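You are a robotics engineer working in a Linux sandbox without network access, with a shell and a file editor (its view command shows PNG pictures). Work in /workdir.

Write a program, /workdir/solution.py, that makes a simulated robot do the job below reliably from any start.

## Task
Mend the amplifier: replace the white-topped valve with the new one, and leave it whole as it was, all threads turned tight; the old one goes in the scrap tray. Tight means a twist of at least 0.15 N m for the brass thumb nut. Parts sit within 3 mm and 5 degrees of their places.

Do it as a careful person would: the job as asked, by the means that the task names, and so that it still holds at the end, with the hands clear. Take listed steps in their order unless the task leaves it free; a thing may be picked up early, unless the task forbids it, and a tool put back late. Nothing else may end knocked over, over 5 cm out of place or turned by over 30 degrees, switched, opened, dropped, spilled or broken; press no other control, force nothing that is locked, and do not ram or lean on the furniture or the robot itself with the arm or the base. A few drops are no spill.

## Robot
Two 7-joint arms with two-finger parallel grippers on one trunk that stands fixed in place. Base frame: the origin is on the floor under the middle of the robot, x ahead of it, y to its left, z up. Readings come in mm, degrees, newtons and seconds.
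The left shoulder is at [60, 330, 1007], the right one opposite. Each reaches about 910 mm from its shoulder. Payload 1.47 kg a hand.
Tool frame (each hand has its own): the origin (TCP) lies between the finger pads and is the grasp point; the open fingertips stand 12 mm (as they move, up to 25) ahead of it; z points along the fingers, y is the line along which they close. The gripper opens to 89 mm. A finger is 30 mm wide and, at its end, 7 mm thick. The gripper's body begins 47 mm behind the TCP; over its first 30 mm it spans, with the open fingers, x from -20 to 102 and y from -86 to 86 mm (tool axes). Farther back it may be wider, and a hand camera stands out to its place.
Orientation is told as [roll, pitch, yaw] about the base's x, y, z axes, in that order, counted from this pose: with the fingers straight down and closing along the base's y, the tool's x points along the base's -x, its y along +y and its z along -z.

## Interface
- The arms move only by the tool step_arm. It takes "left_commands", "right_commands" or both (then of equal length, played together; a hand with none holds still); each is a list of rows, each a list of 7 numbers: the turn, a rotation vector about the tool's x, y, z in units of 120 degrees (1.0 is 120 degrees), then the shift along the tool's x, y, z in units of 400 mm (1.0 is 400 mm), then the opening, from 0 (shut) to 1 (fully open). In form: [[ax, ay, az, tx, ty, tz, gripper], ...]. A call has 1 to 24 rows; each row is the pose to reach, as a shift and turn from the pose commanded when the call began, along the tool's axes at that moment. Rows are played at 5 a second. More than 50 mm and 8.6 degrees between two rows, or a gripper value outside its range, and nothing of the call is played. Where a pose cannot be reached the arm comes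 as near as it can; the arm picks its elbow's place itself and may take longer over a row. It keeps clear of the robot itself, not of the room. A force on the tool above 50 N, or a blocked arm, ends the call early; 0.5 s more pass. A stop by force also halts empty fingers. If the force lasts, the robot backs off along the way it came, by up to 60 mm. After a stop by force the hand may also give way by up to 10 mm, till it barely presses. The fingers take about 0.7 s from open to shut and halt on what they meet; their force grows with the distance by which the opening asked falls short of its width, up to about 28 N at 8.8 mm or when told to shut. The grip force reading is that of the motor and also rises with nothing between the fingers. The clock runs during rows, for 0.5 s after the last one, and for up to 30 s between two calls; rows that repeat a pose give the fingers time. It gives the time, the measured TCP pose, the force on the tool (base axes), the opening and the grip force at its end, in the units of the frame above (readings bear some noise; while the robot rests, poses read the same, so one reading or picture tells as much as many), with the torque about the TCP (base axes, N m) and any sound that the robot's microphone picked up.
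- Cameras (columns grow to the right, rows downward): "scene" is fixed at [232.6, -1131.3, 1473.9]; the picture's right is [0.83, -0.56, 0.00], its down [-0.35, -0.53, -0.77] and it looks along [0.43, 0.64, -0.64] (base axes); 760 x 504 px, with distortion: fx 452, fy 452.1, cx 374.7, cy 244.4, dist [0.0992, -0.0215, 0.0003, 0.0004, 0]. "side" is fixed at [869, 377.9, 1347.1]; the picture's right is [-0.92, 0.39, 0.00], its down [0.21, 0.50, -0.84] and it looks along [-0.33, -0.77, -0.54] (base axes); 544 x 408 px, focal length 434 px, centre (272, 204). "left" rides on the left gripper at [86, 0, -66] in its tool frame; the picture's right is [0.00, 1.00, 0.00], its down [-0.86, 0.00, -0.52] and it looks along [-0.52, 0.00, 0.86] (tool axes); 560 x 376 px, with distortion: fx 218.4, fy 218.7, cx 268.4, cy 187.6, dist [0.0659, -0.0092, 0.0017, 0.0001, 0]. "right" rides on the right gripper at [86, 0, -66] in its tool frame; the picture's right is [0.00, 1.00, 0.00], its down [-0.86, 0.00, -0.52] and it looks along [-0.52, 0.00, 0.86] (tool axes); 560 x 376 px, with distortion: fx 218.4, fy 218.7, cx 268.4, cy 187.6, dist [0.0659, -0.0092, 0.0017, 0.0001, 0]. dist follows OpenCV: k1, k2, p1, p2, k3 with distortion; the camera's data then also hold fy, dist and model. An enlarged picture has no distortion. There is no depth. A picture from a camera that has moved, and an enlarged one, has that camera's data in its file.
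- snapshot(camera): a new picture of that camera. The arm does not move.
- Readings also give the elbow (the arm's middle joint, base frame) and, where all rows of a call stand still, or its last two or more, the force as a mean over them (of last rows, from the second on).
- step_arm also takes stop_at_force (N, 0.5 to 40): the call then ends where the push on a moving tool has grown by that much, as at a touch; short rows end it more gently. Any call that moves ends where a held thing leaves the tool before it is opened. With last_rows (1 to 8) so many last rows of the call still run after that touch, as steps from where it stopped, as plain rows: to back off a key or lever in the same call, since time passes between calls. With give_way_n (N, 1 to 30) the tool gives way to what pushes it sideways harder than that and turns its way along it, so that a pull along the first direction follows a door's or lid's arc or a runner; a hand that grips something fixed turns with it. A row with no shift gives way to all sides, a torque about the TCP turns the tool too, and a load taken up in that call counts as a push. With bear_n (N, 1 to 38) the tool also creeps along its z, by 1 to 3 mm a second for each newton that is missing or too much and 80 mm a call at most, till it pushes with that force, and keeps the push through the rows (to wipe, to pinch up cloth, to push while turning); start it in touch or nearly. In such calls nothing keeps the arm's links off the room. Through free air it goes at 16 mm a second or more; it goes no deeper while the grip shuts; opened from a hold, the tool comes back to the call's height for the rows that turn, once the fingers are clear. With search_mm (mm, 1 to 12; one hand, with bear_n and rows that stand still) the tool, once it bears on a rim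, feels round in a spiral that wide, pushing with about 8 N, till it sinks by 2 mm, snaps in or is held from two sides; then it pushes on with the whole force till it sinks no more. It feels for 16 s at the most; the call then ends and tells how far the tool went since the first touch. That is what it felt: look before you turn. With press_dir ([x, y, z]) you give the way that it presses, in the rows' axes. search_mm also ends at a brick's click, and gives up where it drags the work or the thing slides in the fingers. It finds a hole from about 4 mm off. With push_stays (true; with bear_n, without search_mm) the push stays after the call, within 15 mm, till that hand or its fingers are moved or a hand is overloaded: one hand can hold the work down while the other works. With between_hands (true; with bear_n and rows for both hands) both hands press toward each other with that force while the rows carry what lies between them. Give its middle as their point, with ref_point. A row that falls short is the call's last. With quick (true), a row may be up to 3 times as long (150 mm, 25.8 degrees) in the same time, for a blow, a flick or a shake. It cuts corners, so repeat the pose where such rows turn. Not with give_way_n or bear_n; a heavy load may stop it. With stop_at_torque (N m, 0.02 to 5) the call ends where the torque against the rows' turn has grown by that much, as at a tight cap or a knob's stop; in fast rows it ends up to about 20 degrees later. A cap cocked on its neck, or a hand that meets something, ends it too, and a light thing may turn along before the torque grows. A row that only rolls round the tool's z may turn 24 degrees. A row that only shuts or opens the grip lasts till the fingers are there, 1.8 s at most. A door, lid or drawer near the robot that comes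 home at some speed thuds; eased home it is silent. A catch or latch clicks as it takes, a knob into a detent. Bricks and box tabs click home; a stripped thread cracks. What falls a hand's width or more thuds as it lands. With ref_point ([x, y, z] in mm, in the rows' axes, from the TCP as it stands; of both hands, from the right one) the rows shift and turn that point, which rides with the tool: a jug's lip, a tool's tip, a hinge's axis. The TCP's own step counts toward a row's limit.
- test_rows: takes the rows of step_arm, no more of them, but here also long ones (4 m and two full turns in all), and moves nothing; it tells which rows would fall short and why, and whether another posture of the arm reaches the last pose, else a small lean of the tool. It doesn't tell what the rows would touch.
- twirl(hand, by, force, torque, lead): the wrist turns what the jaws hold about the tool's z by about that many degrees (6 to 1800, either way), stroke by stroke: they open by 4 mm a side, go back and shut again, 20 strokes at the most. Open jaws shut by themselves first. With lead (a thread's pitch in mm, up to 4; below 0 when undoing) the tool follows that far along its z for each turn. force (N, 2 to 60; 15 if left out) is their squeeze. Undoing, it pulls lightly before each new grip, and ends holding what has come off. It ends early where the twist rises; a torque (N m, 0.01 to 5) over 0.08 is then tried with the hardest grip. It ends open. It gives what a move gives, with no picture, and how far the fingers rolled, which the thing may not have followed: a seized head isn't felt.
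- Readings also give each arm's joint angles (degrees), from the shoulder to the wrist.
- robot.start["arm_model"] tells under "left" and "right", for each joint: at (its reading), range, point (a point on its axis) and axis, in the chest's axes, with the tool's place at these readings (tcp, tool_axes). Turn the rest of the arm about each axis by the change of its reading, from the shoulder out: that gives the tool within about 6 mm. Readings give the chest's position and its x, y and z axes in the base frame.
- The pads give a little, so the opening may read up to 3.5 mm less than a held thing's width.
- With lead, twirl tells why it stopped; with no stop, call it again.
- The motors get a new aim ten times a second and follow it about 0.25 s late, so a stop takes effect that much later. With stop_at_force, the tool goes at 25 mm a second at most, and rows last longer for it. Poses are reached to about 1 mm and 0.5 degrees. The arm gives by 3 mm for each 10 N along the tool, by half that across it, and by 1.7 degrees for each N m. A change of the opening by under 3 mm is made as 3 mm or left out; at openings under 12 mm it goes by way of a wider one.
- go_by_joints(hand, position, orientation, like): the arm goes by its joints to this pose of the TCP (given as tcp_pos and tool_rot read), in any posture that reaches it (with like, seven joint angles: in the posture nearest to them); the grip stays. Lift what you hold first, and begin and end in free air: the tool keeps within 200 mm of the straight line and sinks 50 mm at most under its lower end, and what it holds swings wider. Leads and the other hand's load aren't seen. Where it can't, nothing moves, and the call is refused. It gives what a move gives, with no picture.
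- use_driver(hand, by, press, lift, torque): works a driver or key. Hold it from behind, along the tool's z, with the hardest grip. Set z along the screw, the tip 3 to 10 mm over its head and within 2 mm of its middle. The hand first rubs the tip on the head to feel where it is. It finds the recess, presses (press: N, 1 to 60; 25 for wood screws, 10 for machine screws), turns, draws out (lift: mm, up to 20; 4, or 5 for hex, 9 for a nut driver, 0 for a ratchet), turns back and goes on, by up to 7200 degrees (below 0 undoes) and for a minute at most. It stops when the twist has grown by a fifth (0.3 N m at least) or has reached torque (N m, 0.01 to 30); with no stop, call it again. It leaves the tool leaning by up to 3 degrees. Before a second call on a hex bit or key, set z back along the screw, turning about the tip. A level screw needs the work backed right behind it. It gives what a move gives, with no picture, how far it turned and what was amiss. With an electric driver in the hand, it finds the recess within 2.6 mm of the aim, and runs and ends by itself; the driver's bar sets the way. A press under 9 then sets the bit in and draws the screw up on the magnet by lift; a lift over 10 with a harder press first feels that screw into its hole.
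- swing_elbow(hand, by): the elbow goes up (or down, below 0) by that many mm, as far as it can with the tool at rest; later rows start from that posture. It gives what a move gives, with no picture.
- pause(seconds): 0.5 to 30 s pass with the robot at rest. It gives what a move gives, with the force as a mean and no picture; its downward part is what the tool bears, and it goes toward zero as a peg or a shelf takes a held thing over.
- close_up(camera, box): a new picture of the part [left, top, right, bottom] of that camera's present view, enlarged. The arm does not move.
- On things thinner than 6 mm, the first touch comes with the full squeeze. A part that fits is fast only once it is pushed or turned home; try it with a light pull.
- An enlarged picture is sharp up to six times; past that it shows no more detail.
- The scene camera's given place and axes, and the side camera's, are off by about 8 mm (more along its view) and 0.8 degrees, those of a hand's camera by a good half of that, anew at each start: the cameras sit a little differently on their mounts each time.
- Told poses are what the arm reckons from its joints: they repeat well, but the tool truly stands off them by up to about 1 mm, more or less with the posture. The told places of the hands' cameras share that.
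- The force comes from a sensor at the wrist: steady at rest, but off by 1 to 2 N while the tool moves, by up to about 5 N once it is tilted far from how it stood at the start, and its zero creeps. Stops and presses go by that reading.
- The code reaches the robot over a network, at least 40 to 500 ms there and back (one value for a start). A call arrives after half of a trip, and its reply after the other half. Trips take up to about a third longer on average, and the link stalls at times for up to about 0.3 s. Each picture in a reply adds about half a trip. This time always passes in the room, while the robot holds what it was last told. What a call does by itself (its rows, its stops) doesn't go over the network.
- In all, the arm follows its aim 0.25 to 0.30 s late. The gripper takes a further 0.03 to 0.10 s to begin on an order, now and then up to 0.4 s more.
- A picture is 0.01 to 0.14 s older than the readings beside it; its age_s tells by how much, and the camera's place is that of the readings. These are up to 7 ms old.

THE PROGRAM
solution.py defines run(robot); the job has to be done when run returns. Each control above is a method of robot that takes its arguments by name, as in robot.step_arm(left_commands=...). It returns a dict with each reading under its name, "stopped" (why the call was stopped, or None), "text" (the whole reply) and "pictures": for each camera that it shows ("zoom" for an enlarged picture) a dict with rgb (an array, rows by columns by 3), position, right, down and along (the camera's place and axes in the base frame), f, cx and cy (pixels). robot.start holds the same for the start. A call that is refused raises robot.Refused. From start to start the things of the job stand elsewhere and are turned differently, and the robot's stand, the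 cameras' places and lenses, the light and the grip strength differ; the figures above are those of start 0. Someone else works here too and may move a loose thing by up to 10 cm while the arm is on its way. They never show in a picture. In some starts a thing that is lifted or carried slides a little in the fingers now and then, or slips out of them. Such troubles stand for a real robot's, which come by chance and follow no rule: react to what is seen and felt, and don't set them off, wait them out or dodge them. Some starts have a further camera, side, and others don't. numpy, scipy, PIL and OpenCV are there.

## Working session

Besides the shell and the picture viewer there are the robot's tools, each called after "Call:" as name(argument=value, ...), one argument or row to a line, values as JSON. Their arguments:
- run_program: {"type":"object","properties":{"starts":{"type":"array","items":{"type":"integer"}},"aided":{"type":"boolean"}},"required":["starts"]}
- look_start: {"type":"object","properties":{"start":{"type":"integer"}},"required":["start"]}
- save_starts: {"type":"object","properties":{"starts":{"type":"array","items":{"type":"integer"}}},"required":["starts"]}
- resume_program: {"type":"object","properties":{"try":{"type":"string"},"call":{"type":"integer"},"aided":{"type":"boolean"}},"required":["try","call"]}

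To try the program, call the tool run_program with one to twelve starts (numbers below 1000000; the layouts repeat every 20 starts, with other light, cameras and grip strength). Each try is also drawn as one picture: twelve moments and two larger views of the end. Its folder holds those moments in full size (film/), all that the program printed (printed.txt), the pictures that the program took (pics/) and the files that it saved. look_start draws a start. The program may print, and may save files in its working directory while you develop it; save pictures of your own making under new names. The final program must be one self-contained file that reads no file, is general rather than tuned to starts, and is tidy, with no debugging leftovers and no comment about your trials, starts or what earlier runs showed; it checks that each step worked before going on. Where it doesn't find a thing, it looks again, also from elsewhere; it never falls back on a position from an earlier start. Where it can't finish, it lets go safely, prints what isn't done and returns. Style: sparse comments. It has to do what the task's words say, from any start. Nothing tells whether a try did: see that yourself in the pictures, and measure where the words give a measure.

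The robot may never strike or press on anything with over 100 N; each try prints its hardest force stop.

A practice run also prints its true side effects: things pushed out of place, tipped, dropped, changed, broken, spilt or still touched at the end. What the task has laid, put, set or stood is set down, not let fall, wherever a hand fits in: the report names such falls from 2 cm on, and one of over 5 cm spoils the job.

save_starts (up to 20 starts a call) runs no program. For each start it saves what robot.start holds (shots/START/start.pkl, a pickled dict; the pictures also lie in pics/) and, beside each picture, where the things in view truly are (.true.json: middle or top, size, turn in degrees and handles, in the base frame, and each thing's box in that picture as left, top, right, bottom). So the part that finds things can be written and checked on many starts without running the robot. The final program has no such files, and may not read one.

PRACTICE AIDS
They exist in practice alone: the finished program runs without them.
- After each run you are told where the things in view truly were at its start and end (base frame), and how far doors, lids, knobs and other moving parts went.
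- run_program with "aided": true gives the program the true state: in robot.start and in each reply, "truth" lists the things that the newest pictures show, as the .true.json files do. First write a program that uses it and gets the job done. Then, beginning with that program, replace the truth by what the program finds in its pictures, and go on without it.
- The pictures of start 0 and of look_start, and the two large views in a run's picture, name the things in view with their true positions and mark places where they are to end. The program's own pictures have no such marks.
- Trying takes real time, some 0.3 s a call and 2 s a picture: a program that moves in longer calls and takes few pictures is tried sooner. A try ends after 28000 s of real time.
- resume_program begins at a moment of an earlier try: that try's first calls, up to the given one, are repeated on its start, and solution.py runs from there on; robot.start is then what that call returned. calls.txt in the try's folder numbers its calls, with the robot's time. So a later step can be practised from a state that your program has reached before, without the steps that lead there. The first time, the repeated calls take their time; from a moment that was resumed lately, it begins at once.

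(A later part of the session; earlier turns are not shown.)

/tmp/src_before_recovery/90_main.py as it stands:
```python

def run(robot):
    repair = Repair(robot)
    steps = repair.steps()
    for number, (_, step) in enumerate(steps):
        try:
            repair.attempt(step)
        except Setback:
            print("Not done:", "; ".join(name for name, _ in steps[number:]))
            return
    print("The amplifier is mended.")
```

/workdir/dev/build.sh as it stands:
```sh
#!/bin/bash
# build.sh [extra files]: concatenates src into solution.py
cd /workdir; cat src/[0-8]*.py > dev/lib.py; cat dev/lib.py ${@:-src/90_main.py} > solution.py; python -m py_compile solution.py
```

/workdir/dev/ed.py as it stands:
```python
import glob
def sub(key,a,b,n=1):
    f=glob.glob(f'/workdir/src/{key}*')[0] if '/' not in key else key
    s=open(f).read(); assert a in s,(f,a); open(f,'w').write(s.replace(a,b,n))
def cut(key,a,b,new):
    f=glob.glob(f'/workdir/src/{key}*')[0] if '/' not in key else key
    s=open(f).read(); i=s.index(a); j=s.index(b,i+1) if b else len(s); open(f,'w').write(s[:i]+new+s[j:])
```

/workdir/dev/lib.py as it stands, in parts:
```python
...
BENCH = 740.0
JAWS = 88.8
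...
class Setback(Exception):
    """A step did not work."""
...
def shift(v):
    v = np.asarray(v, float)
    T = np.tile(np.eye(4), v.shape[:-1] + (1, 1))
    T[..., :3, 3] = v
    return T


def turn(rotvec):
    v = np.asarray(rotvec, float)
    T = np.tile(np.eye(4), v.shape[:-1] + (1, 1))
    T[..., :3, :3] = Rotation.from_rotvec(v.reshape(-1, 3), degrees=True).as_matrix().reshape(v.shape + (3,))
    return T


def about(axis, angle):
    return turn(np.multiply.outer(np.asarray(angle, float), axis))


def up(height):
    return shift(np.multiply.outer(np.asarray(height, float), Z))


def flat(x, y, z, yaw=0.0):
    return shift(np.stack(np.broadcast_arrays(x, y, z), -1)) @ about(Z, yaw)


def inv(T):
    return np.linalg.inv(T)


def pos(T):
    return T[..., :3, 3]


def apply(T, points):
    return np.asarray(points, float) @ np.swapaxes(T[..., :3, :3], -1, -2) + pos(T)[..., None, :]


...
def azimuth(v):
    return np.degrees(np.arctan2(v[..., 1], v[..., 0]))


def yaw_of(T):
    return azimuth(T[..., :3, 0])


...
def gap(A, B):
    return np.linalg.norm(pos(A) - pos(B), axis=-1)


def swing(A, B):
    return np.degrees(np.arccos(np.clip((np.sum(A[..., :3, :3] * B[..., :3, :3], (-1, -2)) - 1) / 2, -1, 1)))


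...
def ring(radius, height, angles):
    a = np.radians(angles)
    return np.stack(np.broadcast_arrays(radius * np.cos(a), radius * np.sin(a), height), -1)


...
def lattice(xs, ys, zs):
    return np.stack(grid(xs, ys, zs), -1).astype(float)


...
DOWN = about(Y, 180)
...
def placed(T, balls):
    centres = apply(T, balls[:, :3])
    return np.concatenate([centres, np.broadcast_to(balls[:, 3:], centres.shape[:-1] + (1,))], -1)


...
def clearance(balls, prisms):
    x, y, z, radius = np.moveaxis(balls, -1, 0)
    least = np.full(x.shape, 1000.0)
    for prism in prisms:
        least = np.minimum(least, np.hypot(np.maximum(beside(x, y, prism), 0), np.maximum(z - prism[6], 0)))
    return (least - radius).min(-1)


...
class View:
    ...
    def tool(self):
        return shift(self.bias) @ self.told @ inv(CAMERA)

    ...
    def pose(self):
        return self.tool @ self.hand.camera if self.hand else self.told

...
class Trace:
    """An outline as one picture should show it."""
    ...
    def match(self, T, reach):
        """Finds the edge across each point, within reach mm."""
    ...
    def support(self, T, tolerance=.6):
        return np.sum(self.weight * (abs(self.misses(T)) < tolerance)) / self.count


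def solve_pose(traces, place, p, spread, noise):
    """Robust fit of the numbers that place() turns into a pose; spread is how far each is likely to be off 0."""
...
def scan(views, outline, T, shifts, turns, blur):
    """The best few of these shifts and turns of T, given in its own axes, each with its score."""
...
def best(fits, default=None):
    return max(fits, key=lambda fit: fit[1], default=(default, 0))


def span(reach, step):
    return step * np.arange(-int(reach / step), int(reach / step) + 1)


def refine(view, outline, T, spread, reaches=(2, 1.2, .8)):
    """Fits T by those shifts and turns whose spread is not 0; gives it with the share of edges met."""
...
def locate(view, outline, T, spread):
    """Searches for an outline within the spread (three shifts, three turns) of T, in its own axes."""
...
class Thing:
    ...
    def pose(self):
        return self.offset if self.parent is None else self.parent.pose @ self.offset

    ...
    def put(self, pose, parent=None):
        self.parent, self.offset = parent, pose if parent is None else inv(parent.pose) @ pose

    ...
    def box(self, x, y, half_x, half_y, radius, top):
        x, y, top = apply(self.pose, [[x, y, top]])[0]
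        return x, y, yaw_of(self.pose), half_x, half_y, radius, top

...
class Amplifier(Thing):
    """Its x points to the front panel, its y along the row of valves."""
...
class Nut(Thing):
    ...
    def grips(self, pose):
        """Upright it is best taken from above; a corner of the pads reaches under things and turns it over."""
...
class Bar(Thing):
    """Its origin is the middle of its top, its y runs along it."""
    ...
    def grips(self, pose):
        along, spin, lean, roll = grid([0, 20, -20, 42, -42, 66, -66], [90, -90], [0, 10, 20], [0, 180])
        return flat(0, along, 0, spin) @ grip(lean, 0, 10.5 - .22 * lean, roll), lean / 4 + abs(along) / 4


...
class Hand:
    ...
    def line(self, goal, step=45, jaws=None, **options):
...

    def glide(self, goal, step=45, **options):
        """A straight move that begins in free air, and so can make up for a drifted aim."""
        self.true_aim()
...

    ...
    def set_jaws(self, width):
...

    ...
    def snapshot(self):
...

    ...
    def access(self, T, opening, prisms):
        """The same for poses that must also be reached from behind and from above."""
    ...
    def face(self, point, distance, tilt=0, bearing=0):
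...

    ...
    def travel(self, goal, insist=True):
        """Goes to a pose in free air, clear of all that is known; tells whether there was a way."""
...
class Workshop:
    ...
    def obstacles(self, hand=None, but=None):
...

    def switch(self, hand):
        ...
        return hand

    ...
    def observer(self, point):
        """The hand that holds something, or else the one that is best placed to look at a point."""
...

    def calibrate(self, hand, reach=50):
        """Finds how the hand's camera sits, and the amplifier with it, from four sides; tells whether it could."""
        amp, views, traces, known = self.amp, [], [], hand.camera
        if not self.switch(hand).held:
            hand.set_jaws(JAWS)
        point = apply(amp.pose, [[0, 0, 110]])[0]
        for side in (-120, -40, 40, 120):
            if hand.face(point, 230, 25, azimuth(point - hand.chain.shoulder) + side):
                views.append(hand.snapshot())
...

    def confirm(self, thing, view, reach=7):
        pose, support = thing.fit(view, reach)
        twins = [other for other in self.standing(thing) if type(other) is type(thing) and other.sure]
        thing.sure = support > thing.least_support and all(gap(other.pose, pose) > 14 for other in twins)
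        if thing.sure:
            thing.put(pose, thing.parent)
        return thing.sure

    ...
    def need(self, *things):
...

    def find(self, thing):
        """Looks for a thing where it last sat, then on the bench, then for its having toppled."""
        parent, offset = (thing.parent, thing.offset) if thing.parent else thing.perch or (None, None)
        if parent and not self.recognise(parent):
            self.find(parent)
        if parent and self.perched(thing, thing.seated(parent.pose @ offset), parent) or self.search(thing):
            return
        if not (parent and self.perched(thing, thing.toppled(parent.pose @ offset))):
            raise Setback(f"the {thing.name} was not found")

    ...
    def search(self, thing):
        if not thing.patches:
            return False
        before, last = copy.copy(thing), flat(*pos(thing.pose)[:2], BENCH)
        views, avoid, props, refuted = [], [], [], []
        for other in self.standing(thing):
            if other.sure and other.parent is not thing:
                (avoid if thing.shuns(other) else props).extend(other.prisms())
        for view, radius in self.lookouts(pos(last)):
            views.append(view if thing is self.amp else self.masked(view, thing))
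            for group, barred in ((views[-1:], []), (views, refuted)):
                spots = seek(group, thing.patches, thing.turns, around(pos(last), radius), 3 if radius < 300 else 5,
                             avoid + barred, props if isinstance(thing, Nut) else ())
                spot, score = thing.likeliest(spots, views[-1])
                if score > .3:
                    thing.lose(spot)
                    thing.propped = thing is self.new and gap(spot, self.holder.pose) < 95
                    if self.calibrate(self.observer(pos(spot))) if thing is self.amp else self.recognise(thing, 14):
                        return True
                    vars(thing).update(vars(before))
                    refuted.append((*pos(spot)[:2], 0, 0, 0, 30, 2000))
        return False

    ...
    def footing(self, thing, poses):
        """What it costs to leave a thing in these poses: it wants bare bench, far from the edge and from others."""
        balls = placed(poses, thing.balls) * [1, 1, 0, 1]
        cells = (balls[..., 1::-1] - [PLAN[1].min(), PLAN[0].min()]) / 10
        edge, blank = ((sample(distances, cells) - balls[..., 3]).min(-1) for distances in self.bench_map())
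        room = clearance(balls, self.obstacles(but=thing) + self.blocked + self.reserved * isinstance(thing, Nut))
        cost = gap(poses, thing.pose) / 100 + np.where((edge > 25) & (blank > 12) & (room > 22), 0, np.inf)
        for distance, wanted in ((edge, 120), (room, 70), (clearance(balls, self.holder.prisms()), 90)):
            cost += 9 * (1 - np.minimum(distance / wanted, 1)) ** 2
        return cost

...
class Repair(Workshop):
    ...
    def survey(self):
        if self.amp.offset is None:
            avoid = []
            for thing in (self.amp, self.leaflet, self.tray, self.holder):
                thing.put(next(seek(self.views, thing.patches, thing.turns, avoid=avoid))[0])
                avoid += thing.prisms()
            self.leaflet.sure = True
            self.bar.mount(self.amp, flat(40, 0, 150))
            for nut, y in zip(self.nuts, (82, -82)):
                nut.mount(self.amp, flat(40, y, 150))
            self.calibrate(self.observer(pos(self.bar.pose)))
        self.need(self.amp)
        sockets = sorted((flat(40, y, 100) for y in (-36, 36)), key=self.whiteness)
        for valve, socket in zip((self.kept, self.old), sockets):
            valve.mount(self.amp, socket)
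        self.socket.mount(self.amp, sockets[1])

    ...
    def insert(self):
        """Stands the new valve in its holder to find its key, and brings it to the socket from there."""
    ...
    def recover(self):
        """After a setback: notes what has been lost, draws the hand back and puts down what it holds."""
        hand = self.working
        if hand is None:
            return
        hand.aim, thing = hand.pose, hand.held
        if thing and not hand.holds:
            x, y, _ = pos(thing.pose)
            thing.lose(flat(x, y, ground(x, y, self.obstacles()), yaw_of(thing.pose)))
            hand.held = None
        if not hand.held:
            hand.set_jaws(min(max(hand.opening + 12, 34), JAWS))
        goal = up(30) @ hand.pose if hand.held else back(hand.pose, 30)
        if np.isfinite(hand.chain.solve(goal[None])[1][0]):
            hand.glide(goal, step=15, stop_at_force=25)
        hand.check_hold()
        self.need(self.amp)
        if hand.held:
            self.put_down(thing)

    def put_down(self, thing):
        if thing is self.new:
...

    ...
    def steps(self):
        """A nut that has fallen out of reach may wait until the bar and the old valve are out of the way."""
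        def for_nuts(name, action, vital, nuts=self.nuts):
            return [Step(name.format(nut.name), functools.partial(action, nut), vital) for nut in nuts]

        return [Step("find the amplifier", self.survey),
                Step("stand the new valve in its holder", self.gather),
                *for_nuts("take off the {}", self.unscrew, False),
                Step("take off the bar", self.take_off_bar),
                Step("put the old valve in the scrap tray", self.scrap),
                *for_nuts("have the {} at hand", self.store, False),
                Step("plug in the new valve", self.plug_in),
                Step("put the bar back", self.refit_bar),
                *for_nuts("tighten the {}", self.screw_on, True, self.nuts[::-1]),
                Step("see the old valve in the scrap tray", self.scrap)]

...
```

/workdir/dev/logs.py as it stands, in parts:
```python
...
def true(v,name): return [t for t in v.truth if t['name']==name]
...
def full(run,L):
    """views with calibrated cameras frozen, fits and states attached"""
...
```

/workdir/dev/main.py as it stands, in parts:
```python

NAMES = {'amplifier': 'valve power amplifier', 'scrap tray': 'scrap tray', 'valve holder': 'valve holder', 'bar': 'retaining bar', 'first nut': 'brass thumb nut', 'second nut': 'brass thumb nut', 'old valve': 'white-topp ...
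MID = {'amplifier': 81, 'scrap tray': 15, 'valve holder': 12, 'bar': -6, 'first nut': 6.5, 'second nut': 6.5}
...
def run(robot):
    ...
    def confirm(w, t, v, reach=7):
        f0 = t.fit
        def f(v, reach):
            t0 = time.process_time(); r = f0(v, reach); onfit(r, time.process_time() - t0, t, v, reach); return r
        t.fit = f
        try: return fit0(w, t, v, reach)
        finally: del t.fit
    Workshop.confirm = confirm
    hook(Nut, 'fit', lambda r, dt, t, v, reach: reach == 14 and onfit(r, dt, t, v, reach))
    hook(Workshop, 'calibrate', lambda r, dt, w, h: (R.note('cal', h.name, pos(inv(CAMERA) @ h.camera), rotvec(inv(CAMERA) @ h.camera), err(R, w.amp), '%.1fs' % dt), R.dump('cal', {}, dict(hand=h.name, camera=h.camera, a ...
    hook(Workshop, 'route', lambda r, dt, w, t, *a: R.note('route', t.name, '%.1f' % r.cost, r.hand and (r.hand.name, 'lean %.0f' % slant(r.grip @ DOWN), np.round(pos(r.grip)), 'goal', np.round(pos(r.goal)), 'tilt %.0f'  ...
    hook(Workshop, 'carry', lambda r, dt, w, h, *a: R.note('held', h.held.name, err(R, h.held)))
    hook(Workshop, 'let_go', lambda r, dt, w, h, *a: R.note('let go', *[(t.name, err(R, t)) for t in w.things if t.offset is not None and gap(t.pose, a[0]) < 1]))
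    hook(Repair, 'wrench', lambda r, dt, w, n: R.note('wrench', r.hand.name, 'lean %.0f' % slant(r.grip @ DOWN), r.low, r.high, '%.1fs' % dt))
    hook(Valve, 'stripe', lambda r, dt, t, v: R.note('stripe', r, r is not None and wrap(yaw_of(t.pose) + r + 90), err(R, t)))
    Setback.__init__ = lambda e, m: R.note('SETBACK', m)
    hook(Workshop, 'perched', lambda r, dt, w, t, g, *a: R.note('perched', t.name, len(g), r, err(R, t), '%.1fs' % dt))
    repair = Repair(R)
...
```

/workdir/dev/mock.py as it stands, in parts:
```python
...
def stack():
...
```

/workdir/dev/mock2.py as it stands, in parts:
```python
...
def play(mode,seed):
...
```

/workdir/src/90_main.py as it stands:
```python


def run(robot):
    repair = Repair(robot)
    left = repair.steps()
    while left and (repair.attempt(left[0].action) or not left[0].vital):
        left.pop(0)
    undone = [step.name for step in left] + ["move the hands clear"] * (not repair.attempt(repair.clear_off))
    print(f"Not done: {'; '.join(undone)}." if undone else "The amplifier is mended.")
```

View /workdir/dev/a.png

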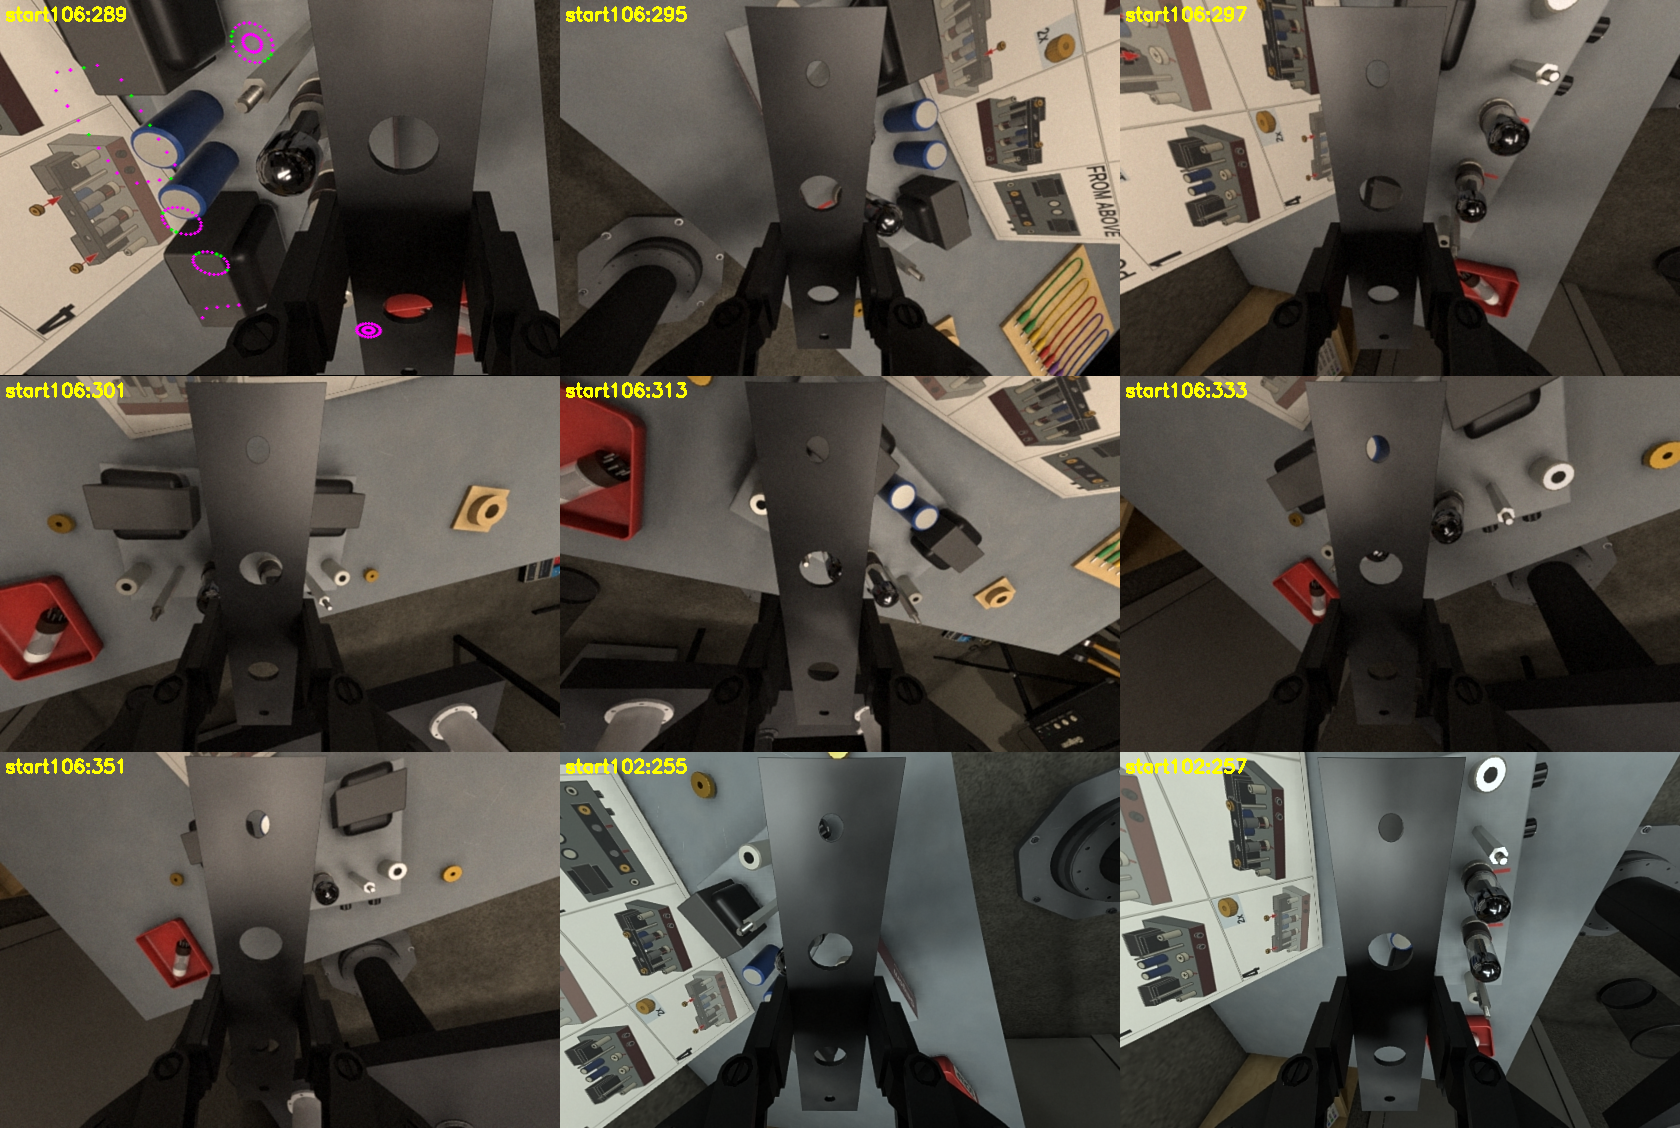

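```bash
cd /workdir && cat > /tmp/e.py <<'EOF'
import sys; sys.path.insert(0,'/workdir/dev')
from ed import *
cut('60','''    def calibrate(self, hand, reach=50):''','''    def confirm(self''','''    def calibrate(self, hand):
        """Finds the amplifier from four sides, and with it how the hand's camera sits; tells whether it could."""
        amp, views = self.amp, []
        if not self.switch(hand).held:
            hand.set_jaws(JAWS)
        point = apply(amp.pose, [[0, 0, 110]])[0]
        for side in (-120, -40, 40, 120):
            if hand.face(point, 230, 25, azimuth(point - hand.chain.shoulder) + side):
                views.append(hand.snapshot())
        if len(views) < 3:
            raise Setback(f"the {hand.name} hand gets no view of the amplifier")
        for reach, angle, step in ((50, 18, 5), (125, 36, 6)):
            shifts, turns = lattice(span(reach, step), span(reach, step), [0]), about(Z, span(angle, step / 2.5))
            rough = best(scan(views, amp.outline, amp.pose, shifts, turns, step + 1), amp.pose)[0]
            T = self.bundle(hand, views, rough)
            if T is not None:
                if not amp.sure or gap(T, amp.pose) > 3:
                    amp.put(T)
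                hand.calibrated = amp.sure = True
                self.views += views
                return True
        amp.sure = False
        return False

    def bundle(self, hand, views, rough):
        """Fits the amplifier's pose to all views at once, and the mount of a camera that is not yet known."""
        def place(p):
            hand.camera = known @ shift(p[:3]) @ turn(p[3:6])
            return rough @ flat(p[6], p[7], 0, p[8])

        outline, known, traces = self.amp.outline, hand.camera, []
        for view in views:
            T = best(locate(view, outline, up(z) @ rough, (12, 12, 0, 0, 0, 4)) for z in span(16, 8))[0]
            T = refine(view, outline, T, (5, 5, 8, 0, 0, 2), (3, 2, 1.2))[0]
            traces.append(Trace(view, outline, T))
            traces[-1].match(T, 1)
        p, spread = np.zeros(9), np.r_[np.array([3, 3, 8, .4, .4, .4]) / (1000 if hand.calibrated else 1), 20, 20, 5]
        for noise in (8, 4, 2, 1, .4):
            p = solve_pose(traces, place, p, spread, noise)
        for reach in (1.5, 1):
            traces = [Trace(view, outline, place(p)) for view in views]
            for trace in traces:
                trace.match(place(p), reach)
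            p = solve_pose(traces, place, p, spread, .4)
        T = place(p)
        if sorted(trace.support(T) for trace in traces)[-3] > self.amp.least_support:
            return T
        hand.camera = known
        return None

''')
EOF
python /tmp/e.py; dev/build.sh dev/rec.py dev/main.py dev/x_move.py; cat > dev/t_wide.py <<'EOF'
"""wide amplifier scan on logged calibration views"""
import sys,time; sys.path.insert(0,'dev')
from logs import *; import lib as L; from lib import *
rng=np.random.default_rng(0)
class W: amp=Amplifier('a')
bar=Bar('b')
for run in sys.argv[1:]:
    V=full(run,L); C=[v for v in V if 'calibrate' in v.stack[:3] and v.kind!='zoom']; G=[C[i:i+4] for i in range(0,len(C)-3,4)]
    t=true(V[0],'valve power amplifier')[0]; A=flat(*t['centre'][:2],BENCH,t['yaw']-90)
    for g in G[1:7]:
        h=g[0].hand; held=g[0].tag=='put the bar back'
        for v in g:
            if held: v.blockers=placed(v.tool@up(25-10.5)@DOWN@about(Z,90),bar.balls)
        c=np.mean([pos(v.pose)+230*v.pose[:3,2] for v in g],0); off=np.linalg.norm((c-pos(A))[:2])
        if off>140: continue
        P=shift(ring(100,0,rng.uniform(0,360)))@A@about(Z,rng.uniform(-25,25)); t0=time.time(); step=6
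        fits=scan(g,W.amp.outline,P,lattice(span(125,step),span(125,step),[0]),about(Z,span(36,step/2.5)),step+1); t1=time.time()
        T=Workshop.bundle(W,h,g,fits[0][0])
        print(run,g[0].n,held,'off %.0f'%off,[(round(gap(f,A)),round(s,2)) for f,s in fits],T is not None and (np.round(pos(T-A),1),round(swing(T,A),1)),'%.0f %.0fs'%(t1-t0,time.time()-t1),flush=True)
EOF
export OMP_NUM_THREADS=1; python -W ignore dev/t_wide.py 033_start106 033_start107 033_start100 > /tmp/w1.txt 2>&1 & python -W ignore dev/t_wide.py 033_start102 033_start103 033_start101 > /tmp/w2.txt 2>&1; wait; cat /tmp/w1.txt /tmp/w2.txt
```

```text
033_start106 16 False off 2 [(2, np.float64(0.73)), (2, np.float64(0.72)), (4, np.float64(0.69))] (array([-1. , -1.6,  0. ]), np.float64(0.0)) 10 6s
033_start106 173 False off 98 [(2, np.float64(0.73)), (2, np.float64(0.61)), (7, np.float64(0.61))] (array([-1.1,  0. ,  0. ]), np.float64(0.2)) 9 7s
033_start106 182 False off 89 [(2, np.float64(0.67)), (2, np.float64(0.62)), (6, np.float64(0.55))] (array([-1.2, -0.1,  0. ]), np.float64(0.1)) 9 5s
033_start106 193 False off 99 [(4, np.float64(0.67)), (4, np.float64(0.66)), (4, np.float64(0.59))] (array([-1., -0.,  0.]), np.float64(0.0)) 6 5s
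033_start106 202 False off 21 [(4, np.float64(0.74)), (3, np.float64(0.7)), (5, np.float64(0.67))] (array([-1.,  0.,  0.]), np.float64(0.0)) 9 9s
033_start106 297 True off 23 [(55, np.float64(0.36)), (82, np.float64(0.33)), (82, np.float64(0.33))] False 8 10s
033_start107 51 False off 3 [(4, np.float64(0.72)), (2, np.float64(0.72)), (7, np.float64(0.63))] (array([ 0.1, -0.5,  0. ]), np.float64(0.3)) 10 9s
033_start107 99 False off 20 [(5, np.float64(0.7)), (5, np.float64(0.69)), (5, np.float64(0.65))] False 12 8s
033_start107 274 False off 59 [(1, np.float64(0.72)), (1, np.float64(0.64)), (6, np.float64(0.62))] (array([-0.9, -0.9,  0. ]), np.float64(0.4)) 8 7s
033_start107 282 False off 30 [(3, np.float64(0.61)), (3, np.float64(0.57)), (3, np.float64(0.56))] (array([-1.5, -1.1,  0. ]), np.float64(0.4)) 8 6s
033_start100 115 False off 6 [(2, np.float64(0.71)), (2, np.float64(0.59)), (2, np.float64(0.56))] (array([-0.7,  0.3,  0. ]), np.float64(0.1)) 8 9s
033_start100 186 False off 20 [(3, np.float64(0.79)), (3, np.float64(0.71)), (3, np.float64(0.71))] (array([-0.8,  0.2,  0. ]), np.float64(0.2)) 10 8s
033_start102 174 False off 6 [(4, np.float64(0.78)), (7, np.float64(0.66)), (4, np.float64(0.64))] (array([1.1, 2.1, 0. ]), np.float64(0.5)) 9 6s
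033_start102 257 True off 67 [(130, np.float64(0.46)), (132, np.float64(0.44)), (4, np.float64(0.41))] False 4 5s
033_start102 265 True off 65 [(130, np.float64(0.39)), (130, np.float64(0.38)), (123, np.float64(0.37))] False 6 5s
033_start102 275 True off 84 [(6, np.float64(0.46)), (4, np.float64(0.44)), (49, np.float64(0.43))] False 6 4s
033_start102 283 True off 19 [(1, np.float64(0.49)), (6, np.float64(0.42)), (5, np.float64(0.41))] False 5 4s
033_start102 293 True off 39 [(126, np.float64(0.31)), (118, np.float64(0.3)), (181, np.float64(0.3))] False 4 5s
033_start103 24 False off 2 [(1, np.float64(0.68)), (1, np.float64(0.62)), (1, np.float64(0.6))] (array([0.6, 1.1, 0. ]), np.float64(0.8)) 12 8s
033_start103 69 False off 112 [(4, np.float64(0.68)), (4, np.float64(0.66)), (3, np.float64(0.65))] (array([-0.3, -0. ,  0. ]), np.float64(0.2)) 13 7s
033_start103 78 False off 23 [(3, np.float64(0.71)), (3, np.float64(0.7)), (3, np.float64(0.62))] (array([-0.4,  0.1,  0. ]), np.float64(0.2)) 12 10s
033_start103 215 False off 19 [(1, np.float64(0.77)), (1, np.float64(0.73)), (6, np.float64(0.69))] (array([-0.3, -0.1,  0. ]), np.float64(0.2)) 11 10s
033_start101 112 False off 6 [(3, np.float64(0.74)), (4, np.float64(0.6)), (4, np.float64(0.6))] (array([0.2, 0.7, 0. ]), np.float64(0.3)) 10 8s
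033_start101 196 False off 26 [(2, np.float64(0.72)), (4, np.float64(0.68)), (2, np.float64(0.68))] (array([-0.1,  0.8,  0. ]), np.float64(0.3)) 9 9s
```

```bash
cd /workdir && cat > /tmp/e.py <<'EOF'
import sys; sys.path.insert(0,'/workdir/dev')
from ed import *
sub('60','''        parent, offset = (thing.parent, thing.offset) if thing.parent else thing.perch or (None, None)
''','''        if thing is self.amp and self.calibrate(self.observer(pos(thing.pose))):
            return
        parent, offset = (thing.parent, thing.offset) if thing.parent else thing.perch or (None, None)
''')
sub('60','''        if not thing.patches:
            return False''','''        if not thing.patches or thing is self.amp and self.working.held:
            return False''')
sub('60','''        room = clearance(balls, self.obstacles(but=thing) + self.blocked + self.reserved * isinstance(thing, Nut))
''','''        doubtful = [] if self.amp.sure else [self.amp.box(0, 0, 86, 151, 70, 0)]
        room = clearance(balls, self.obstacles(but=thing) + self.blocked + doubtful + self.reserved * isinstance(thing, Nut))
''')
sub('70','''        self.need(self.amp)
        if hand.held:
            self.put_down(thing)
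''','''        if hand.held:
            self.put_down(thing)
        self.need(self.amp)
''')
sub('70','''            self.calibrate(self.observer(pos(self.bar.pose)))
        self.need(self.amp)''','''        self.need(self.amp)''')
EOF
python /tmp/e.py; dev/build.sh dev/rec.py dev/main.py dev/x_move.py; cat > /tmp/t.py <<'EOF'
import sys; sys.path.insert(0,'/workdir/dev')
from mock2 import *
d0=Workshop.drag
def drag(w,t):
    A=inv(w.amp.pose)@t.pose
    print('drag',t.name,np.round(pos(t.pose)),round(yaw_of(t.pose)),'amp frame',np.round(pos(A)),'foot',w.footing(t,t.pose[None]),file=sys.stderr)
    g,c=t.grips(t.pose)
    for h in w.hands: print(h.name,np.isfinite(h.access(t.pose@g,t.gape,w.obstacles(but=t))).sum(),np.isfinite(h.access(w.amp.pose@t.home@g,t.gape,w.obstacles(but=t))).sum(),end=' ',file=sys.stderr)
    print(file=sys.stderr)
    return d0(w,t)
Workshop.drag=drag
R,w=play('move',13)
for t in w.things: print(t.name,np.round(pos(t.pose)),round(yaw_of(t.pose)))
EOF
python -W ignore /tmp/t.py 2>&1 | cut -c1-250 | head -50
```

```text
drag bar [ 762. -652.  752.] 180 amp frame [-60. 473.  12.] foot [0.]
left 0 0 right 0 84 
drag bar [ 801. -669.  752.] -175 amp frame [-99. 490.  12.] foot [0.0556665]
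left 0 0 right 0 84 
drag bar [ 807. -639.  752.] -175 amp frame [-105.  460.   12.] foot [0.]
left 0 0 right 0 84 
drag bar [ 792. -665.  752.] -175 amp frame [-90. 486.  12.] foot [0.02021729]
left 0 0 right 0 84 
drag bar [ 807. -639.  752.] -175 amp frame [-105.  460.   12.] foot [0.]
left 0 0 right 0 84 
drag bar [ 792. -665.  752.] -175 amp frame [-90. 486.  12.] foot [0.02021729]
left 0 0 right 0 84 
drag bar [ 807. -639.  752.] -175 amp frame [-105.  460.   12.] foot [0.]
left 0 0 right 0 84 
drag bar [ 792. -665.  752.] -175 amp frame [-90. 486.  12.] foot [0.02021729]
left 0 0 right 0 84 
drag bar [ 807. -639.  752.] -175 amp frame [-105.  460.   12.] foot [0.]
left 0 0 right 0 84 
drag bar [ 792. -665.  752.] -175 amp frame [-90. 486.  12.] foot [0.02021729]
left 0 0 right 0 84 
drag bar [ 807. -639.  752.] -175 amp frame [-105.  460.   12.] foot [0.]
left 0 0 right 0 84 
drag bar [ 792. -665.  752.] -175 amp frame [-90. 486.  12.] foot [0.02021729]
left 0 0 right 0 84 
drag bar [ 807. -639.  752.] -175 amp frame [-105.  460.   12.] foot [0.]
left 0 0 right 0 84 
move 13 L13 FAILED put the bar back 434 189s nR110 nR65 fR0 sR0 bR0 oL30 nR0 ['MOVED bar', 'DRAG bar True 30', 'MOVED bar', 'DRAG bar True 30', 'DRAG bar True 30', 'DRAG bar True 30', 'DRAG bar True 30', 'DRAG bar True 30', 'DRAG bar True 30', 'DRAG 
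amplifier [ 702. -179.  740.] -180
leaflet [1015. -115.  740.] 176
scrap tray [700. 252. 740.] -3
valve holder [ 725. -389.  740.] -84
socket [ 662. -215.  840.] -180
bar [ 792. -665.  752.] -175
first nut [740.  60. 740.] 0
second nut [660.  40. 740.] 0
old valve [700. 252. 759.] 87
sound valve [ 662. -143.  840.] -180
new valve [ 662. -215.  840.] -180
```

```bash
cd /workdir && grep -n "=====\|REFUSED" runs/033_start103/trace.txt | head -20; grep -B2 -A1 "===== have the first" runs/033_start103/trace.txt | cut -c1-150; head -3 runs/033_start103/calls.txt; cat dev/opt_x.py | head -40
```

```text
2:# ===== find the amplifier
10:# ===== stand the new valve in its holder
51:# ===== take off the first nut
132:# ===== take off the second nut
183:# ===== take off the bar
203:# ===== put the old valve in the scrap tray
256:# ===== have the first nut at hand
257:# ===== have the second nut at hand
258:# ===== plug in the new valve
306:# ===== put the bar back
329:# ===== tighten the second nut
382:# ===== tighten the first nut
435:# ===== see the old valve in the scrap tray
436:# ===== clear
# let go ('old valve', 'err [-9.2  3.7  0.3] yaw 82.5/-104.0 tilt 91.3/92')
# fit old valve reach 20 sup 0.79 moved [ 9.9 -3.2  0.2] err [0.8 0.5 0.5] yaw 82.5/-104.0 tilt 91.3/92 0.6s
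# ===== have the first nut at hand
# ===== have the second nut at hand
1 7.0 s go_by_joints
2 8.3 s step_arm
3 14.7 s go_by_joints
HAND='left'; CENTRE=[682,142,0]
TRIALS=[('st',0,0,0),('give',0,0,0),('st',0,-1.5,0),('give',0,-1.5,0),('st',0,1.5,0),('give',0,1.5,0),('st',1,0,0),('give',1,0,0)]
```

```bash
cd /workdir && sed -n 250,254p runs/033_start103/trace.txt | cut -c1-120; cat > /tmp/o.py <<'EOF'
RUN='033_start103'; TAG='plug in the new valve'; WORKING='right'; LAST=0
def AFTER(w,R):
    h=w.hands[1]; A=w.amp.pose
    def at(x,y,z,spin): return A@flat(x,y,z,spin)@DOWN
    def rel(): return np.round(pos(inv(A)@h.pose),1)
    # spin 180: tool x (camera) to the front of the amplifier
    h.travel(at(85,78,210,180)); h.set_jaws(34)
    for z in (110,100,93,86,80):
        h.glide(at(90,78,z,180),step=10,stop_at_force=5)
        h.line(at(58,78,z,180),step=2,stop_at_force=2.5); p=rel()
        print('stud top %.0f behind TCP: half width %.1f'%(161-p[2],p[0]-40),p,h.stopped[:30],h.force)
        h.glide(at(90,78,z,180),step=10)
    h.glide(at(90,78,230,180)); h.travel(at(8,100,230,0))
    for y in (100,-100):
        h.glide(at(8,y,230,0))
        for z in (138,132,126,118,108,98,88,80):
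            if not h.glide(at(10,y,z,0),step=6,stop_at_force=3):
                print('met going down',y,rel(),h.force); break
            h.line(at(-16,y,z,0),step=2,stop_at_force=2.5); p=rel()
            print('y',y,'tips at %.0f: transformer to %.1f'%(p[2]-24.5,p[0]-15),h.stopped[:30],h.force)
            h.glide(at(10,y,z,0),step=10,stop_at_force=5)
        h.glide(up(230-rel()[2])@h.pose)
EOF
dev/build.sh dev/rec.py dev/main.py dev/x_res.py /tmp/o.py; python -c "
import sys; sys.path.insert(0,'dev'); from lib import *
print((flat(0,0,0,180)@DOWN)[:3,0])"
```

```text
239 549 step_ r glide<lay<scrap [605.8 205.9 808.6] [-0.6 -52.0 -7.1] F [0.2 -0.7 -0.7] T [0.07 0.0 0.11] o 28.8 {'_forc
240 551 step_ r lay<scrap [605.6 206.1 794.4] [-0.5 -52.4 -7.2] F [0.2 -0.6 0.2] T [0.06 -0.03 0.11] o 28.8 {'_force': 3
241 552 step_ r set_jaws<let_go<lay<scrap [605.6 206.0 794.5] [-0.1 -51.9 -7.6] F [0.3 -0.5 -0.3] T [0.04 -0.01 0.08] o 
242 554 step_ r glide<let_go<lay<scrap [570.0 210.7 821.9] [-0.1 -51.9 -7.5] F [0.3 -0.6 -0.2] T [0.05 0.0 0.09] o 43.5 
# let go ('old valve', 'err [-9.2  3.7  0.3] yaw 82.5/-104.0 tilt 91.3/92')
[ 1.0000000e+00 -1.2246468e-16 -1.2246468e-16]
```

Call:
resume_program(
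  try="033_start103",
  call=243,
  aided=true,
)

```text
start 103: the program crashed; ended at 555 s after 0 calls; force stops 0; side effects: none; picture: runs/034_start103/film.png
truly, at the start (base frame, mm): valve power amplifier middle [681.0, -246.0, 821.0], turned -93.0 degrees; retaining bar middle [641.0, -244.0, 884.0], turned -93.0 degrees; valve middle [643.0, -208.0, 840.0], turned -93.0 degrees; valve middle [603.0, -633.0, 755.0], turned -93.0 degrees; brass thumb nut middle [645.0, -162.0, 897.0], turned -93.0 degrees; brass thumb nut middle [637.0, -326.0, 897.0], turned -93.0 degrees; white-topped valve middle [639.0, -280.0, 840.0], turned -93.0 degrees; poweramp scrap top [624.0, 204.0, 744.0], turned -68.0 degrees; power amplifier level knob middle [585.0, -313.0, 771.0], turned to 100.0 degrees (shut 0.0, open 270.0); power amplifier presence knob middle [583.0, -358.0, 771.0], turned to 100.0 degrees (shut 0.0, open 270.0)
truly, at the end (base frame, mm): valve power amplifier middle [681.0, -246.0, 821.0], turned -93.0 degrees; retaining bar middle [720.0, -560.0, 746.0], turned -105.0 degrees; valve middle [643.0, -208.0, 840.0], turned -93.0 degrees; valve middle [605.0, -484.0, 800.0], turned -125.0 degrees; brass thumb nut middle [620.0, 61.0, 746.0], turned 54.0 degrees; brass thumb nut middle [661.0, -19.0, 746.0], turned 54.0 degrees; white-topped valve middle [632.0, 200.0, 759.0], turned -104.0 degrees; poweramp scrap top [624.0, 204.0, 744.0], turned -68.0 degrees; scrap tray middle [624.0, 204.0, 755.0], turned -68.0 degrees
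truly, parts that move: power amplifier level knob turns from 0 (shut) to 270 (open) degrees: 100 at the start, 100 to 100 on the way, 100 at the end; power amplifier presence knob turns from 0 (shut) to 270 (open) degrees: 100 at the start, 100 to 100 on the way, 100 at the end
Traceback (most recent call last):
  File "solution.py", line 2057, in run
    if 'RESUME' in globals(): RESUME(repair, R)
                              ~~~~~~^^^^^^^^^^^
  File "solution.py", line 2110, in RESUME
    if 'AFTER' in globals(): AFTER(w, R)
                             ~~~~~^^^^^^
  File "solution.py", line 2117, in AFTER
    h.travel(at(85,78,210,180)); h.set_jaws(34)
    ~~~~~~~~^^^^^^^^^^^^^^^^^^^
  File "solution.py", line 1128, in travel
    raise Setback(f"there is no free way for the {self.name} hand")
<run_path>.Setback: there is no free way for the right hand
```

```bash
cd /workdir && cat > /tmp/o.py <<'EOF'
RUN='033_start103'; TAG='plug in the new valve'; WORKING='right'; LAST=0
def AFTER(w,R):
    h=w.hands[1]; A=w.amp.pose
    def at(x,y,z,spin): return A@flat(x,y,z,spin)@DOWN
    def rel(): return np.round(pos(inv(A)@h.pose),1)
    # spin 270: tool x (camera) along +y
    h.travel(at(62,135,240,270)); h.set_jaws(0)
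    for z in (110,100,93,86,80):
        h.glide(at(62,130,z,270),step=10,stop_at_force=5)
        h.line(at(62,98,z,270),step=2,stop_at_force=2.5); p=rel()
        print('stud top %.0f behind TCP: half width %.1f'%(161-p[2],p[1]-82),p,h.stopped[:30],h.force)
        h.glide(at(62,130,z,270),step=10)
    h.glide(at(62,130,240,270)); h.travel(at(8,100,240,0)); h.set_jaws(34)
    for y in (100,-100):
        h.glide(at(8,y,240,0))
        for z in (138,132,126,118,108,98,88,80):
            if not h.glide(at(10,y,z,0),step=6,stop_at_force=3):
                print('met going down',y,rel(),h.force); break
            h.line(at(-16,y,z,0),step=2,stop_at_force=2.5); p=rel()
            print('y',y,'tips at %.0f: transformer to %.1f'%(p[2]-24.5,p[0]-15),h.stopped[:30],h.force)
            h.glide(at(10,y,z,0),step=10,stop_at_force=5)
        h.glide(up(240-rel()[2])@h.pose)
EOF
dev/build.sh dev/rec.py dev/main.py dev/x_res.py /tmp/o.py; python -c "
import sys; sys.path.insert(0,'dev'); from lib import *
print((flat(0,0,0,270)@DOWN)[:3,0])"
```

```text
[ 2.22044605e-16  1.00000000e+00 -1.22464680e-16]
```

Call:
resume_program(
  try="033_start103",
  call=243,
  aided=true,
)

```text
start 103: the program ran to its end; ended at 700 s after 74 calls; force stops 2, the hardest at 61 N; side effects: none; picture: runs/035_start103/film.png
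truly, at the start (base frame, mm): valve power amplifier middle [681.0, -246.0, 821.0], turned -93.0 degrees; retaining bar middle [641.0, -244.0, 884.0], turned -93.0 degrees; valve middle [643.0, -208.0, 840.0], turned -93.0 degrees; valve middle [603.0, -633.0, 755.0], turned -93.0 degrees; brass thumb nut middle [645.0, -162.0, 897.0], turned -93.0 degrees; brass thumb nut middle [637.0, -326.0, 897.0], turned -93.0 degrees; white-topped valve middle [639.0, -280.0, 840.0], turned -93.0 degrees; poweramp scrap top [624.0, 204.0, 744.0], turned -68.0 degrees; power amplifier level knob middle [585.0, -313.0, 771.0], turned to 100.0 degrees (shut 0.0, open 270.0); power amplifier presence knob middle [583.0, -358.0, 771.0], turned to 100.0 degrees (shut 0.0, open 270.0)
truly, at the end (base frame, mm): valve power amplifier middle [681.0, -246.0, 821.0], turned -93.0 degrees; retaining bar middle [720.0, -560.0, 746.0], turned -105.0 degrees; valve middle [643.0, -208.0, 840.0], turned -93.0 degrees; valve middle [605.0, -484.0, 800.0], turned -125.0 degrees; brass thumb nut middle [620.0, 61.0, 746.0], turned 54.0 degrees; brass thumb nut middle [661.0, -19.0, 746.0], turned 54.0 degrees; white-topped valve middle [632.0, 200.0, 759.0], turned -104.0 degrees; poweramp scrap top [624.0, 204.0, 744.0], turned -68.0 degrees; power amplifier level knob middle [585.0, -313.0, 771.0], turned to 100.0 degrees (shut 0.0, open 270.0); power amplifier presence knob middle [583.0, -358.0, 771.0], turned to 100.0 degrees (shut 0.0, open 270.0); amplifier leaflet middle [933.0, -291.0, 873.0], turned -83.0 degrees; valve holder middle [605.0, -483.0, 752.0], turned -90.0 degrees; scrap tray middle [624.0, 204.0, 755.0], turned -68.0 degrees
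truly, parts that move: power amplifier level knob turns from 0 (shut) to 270 (open) degrees: 100 at the start, 100 to 100 on the way, 100 at the end; power amplifier presence knob turns from 0 (shut) to 270 (open) degrees: 100 at the start, 100 to 100 on the way, 100 at the end
stud top 48 behind TCP: half width 41.7 [ 61.8 123.7 112.5] stopped in row 5 (right hand): [ 0.2 -0.1 -0.1]
stud top 49 behind TCP: half width 48.0 [ 61.8 130.  112.4] stopped in row 2 (right hand): [ 0.3  0.  -0.5]
stud top 49 behind TCP: half width 47.5 [ 61.3 129.5 112.2] stopped in row 3 (right hand): [0.2 0.5 0.6]
stud top 49 behind TCP: half width 49.0 [ 59.4 131.  112.1] stopped in row 3 (right hand): [ 0.  -0.1  0.4]
stud top 49 behind TCP: half width 48.8 [ 58.8 130.8 112.2] stopped in row 3 (right hand): [-3.6  0.6  3. ]
y 100 tips at 114: transformer to -30.9  [ 0.1 -0.2 -0.4]
y 100 tips at 108: transformer to -31.0  [-0.1 -0.3 -0.5]
y 100 tips at 101: transformer to -28.1 stopped in row 14 (right hand) [-0.4 -0.3 -0.3]
y 100 tips at 94: transformer to -14.0 stopped in row 7 (right hand): [ 0.  -0.3 -0.3]
y 100 tips at 84: transformer to -14.0 stopped in row 7 (right hand): [-0.5 -0.4 -0.5]
y 100 tips at 73: transformer to -14.0 stopped in row 7 (right hand): [-0.4 -0.3 -0.2]
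y 100 tips at 64: transformer to -13.9 stopped in row 6 (right hand): [-0.1 -0.2 -0.6]
y 100 tips at 55: transformer to -14.0 stopped in row 7 (right hand): [-0.3 -0.2 -0.1]
y -100 tips at 114: transformer to -28.1 stopped in row 13 (right hand) [-0.4 -0.4 -0.3]
y -100 tips at 107: transformer to -13.9 stopped in row 7 (right hand): [-0.4 -0.2 -0.4]
y -100 tips at 102: transformer to -13.8 stopped in row 6 (right hand): [-0.6 -0.4 -0.4]
y -100 tips at 93: transformer to -13.9 stopped in row 7 (right hand): [-0.7 -0.3  0. ]
y -100 tips at 83: transformer to -13.8 stopped in row 7 (right hand): [-0.5 -0.4  0. ]
y -100 tips at 73: transformer to -13.8 stopped in row 7 (right hand): [-0.4 -0.4 -0.2]
y -100 tips at 64: transformer to -13.9 stopped in row 6 (right hand): [-0.3 -0.2 -0.3]
y -100 tips at 55: transformer to -13.9 stopped in row 7 (right hand): [-0.3 -0.4  0.2]
done, calls 74
```

```bash
cd /workdir && sed -n 2,12p runs/035_start103/trace.txt | cut -c1-250; cat > /tmp/o.py <<'EOF'
RUN='033_start103'; TAG='plug in the new valve'; WORKING='right'; LAST=0
def AFTER(w,R):
    h=w.hands[1]; A=w.amp.pose
    def at(x,y,z,spin): return A@flat(x,y,z,spin)@DOWN
    def rel(): return np.round(pos(inv(A)@h.pose),1)
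    h.travel(at(6,82,240,0)); h.set_jaws(34)
    for y in (82,62):
      for z in (110,100,93,86,80):
        if y==62 and z<86: continue
        if not h.glide(at(6,y,z,0),step=6,stop_at_force=3):
            print('met going down',y,rel(),h.force); break
        h.line(at(26,y,z,0),step=2,stop_at_force=2.5); p=rel()
        print(y,'stud top %.0f behind TCP: half width %.1f'%(161-p[2],37-p[0]),p,h.stopped[:30],h.force)
        h.glide(at(6,y,z,0),step=10)
    h.glide(up(240-rel()[2])@h.pose)
    h.glide(at(75,128,240,0)); h.set_jaws(0)
    for z in (118,108):
        h.glide(at(75,128,z+100,0)); h.glide(at(75,128,z,0),step=6,stop_at_force=3); print(rel(),h.stopped[:20])
    h.glide(up(240-rel()[2])@h.pose)
EOF
sed -i '/h.glide(at(75,128,240,0))/,$d' /tmp/o.py
dev/build.sh dev/rec.py dev/main.py dev/x_res.py /tmp/o.py
```

```text
1 557 step_ r glide<travel<AFTER<RESUME [570.2 210.4 892.5] [-0.1 -51.9 -7.5] F [0.2 -0.7 -0.3] T [0.05 -0.02 0.1] o 43.5  
2 562 go_by r travel<AFTER<RESUME [612.2 -377.8 1015.0] [0.1 0.0 87.1] F [0.2 -0.2 -0.4] T [0.02 0.02 0.02] o 43.5  
3 563 step_ r glide<travel<AFTER<RESUME [612.0 -377.9 978.8] [0.2 0.0 87.2] F [0.2 -0.1 -0.3] T [0.0 0.04 0.03] o 43.5  
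4 564 step_ r set_jaws<AFTER<RESUME [612.3 -377.8 979.7] [0.1 0.0 87.2] F [0.2 -0.1 -0.3] T [0.01 0.02 0.02] o 0.0  
5 571 step_ r glide<AFTER<RESUME [612.8 -373.0 852.4] [0.1 0.0 87.2] F [0.1 -0.3 0.3] T [0.02 0.04 0.02] o 0.0 {'_force': 5} stopped in row 15 (right hand): force
6 573 step_ r AFTER<RESUME [613.0 -366.6 852.5] [0.1 0.0 87.3] F [0.2 -0.1 -0.1] T [0.04 0.01 0.02] o 0.0 {'_force': 2.5} stopped in row 5 (right hand): force
7 574 step_ r glide<AFTER<RESUME [613.0 -372.0 852.4] [-0.2 -0.1 87.4] F [0.1 2.7 4.4] T [0.05 -0.04 0.05] o 0.0  
8 575 step_ r glide<AFTER<RESUME [612.8 -374.1 852.2] [-0.3 -0.1 87.4] F [0.3 -0.3 0.3] T [0.0 0.03 0.02] o 0.0 {'_force': 5} stopped in row 2 (right hand): force
9 576 step_ r AFTER<RESUME [612.7 -372.9 852.4] [-0.2 -0.1 87.4] F [0.3 0.0 -0.5] T [-0.01 0.04 0.02] o 0.0 {'_force': 2.5} stopped in row 2 (right hand): force
10 578 step_ r glide<AFTER<RESUME [613.4 -373.0 852.1] [-0.5 0.1 86.9] F [-10.5 1.3 20.5] T [-0.02 -0.07 0.05] o 0.0  
11 579 step_ r glide<AFTER<RESUME [613.3 -373.1 852.2] [-0.3 -0.1 86.9] F [-1.2 0.1 2.1] T [-0.01 0.02 0.03] o 0.0 {'_force': 5} stopped in row 1 (right hand): force
```

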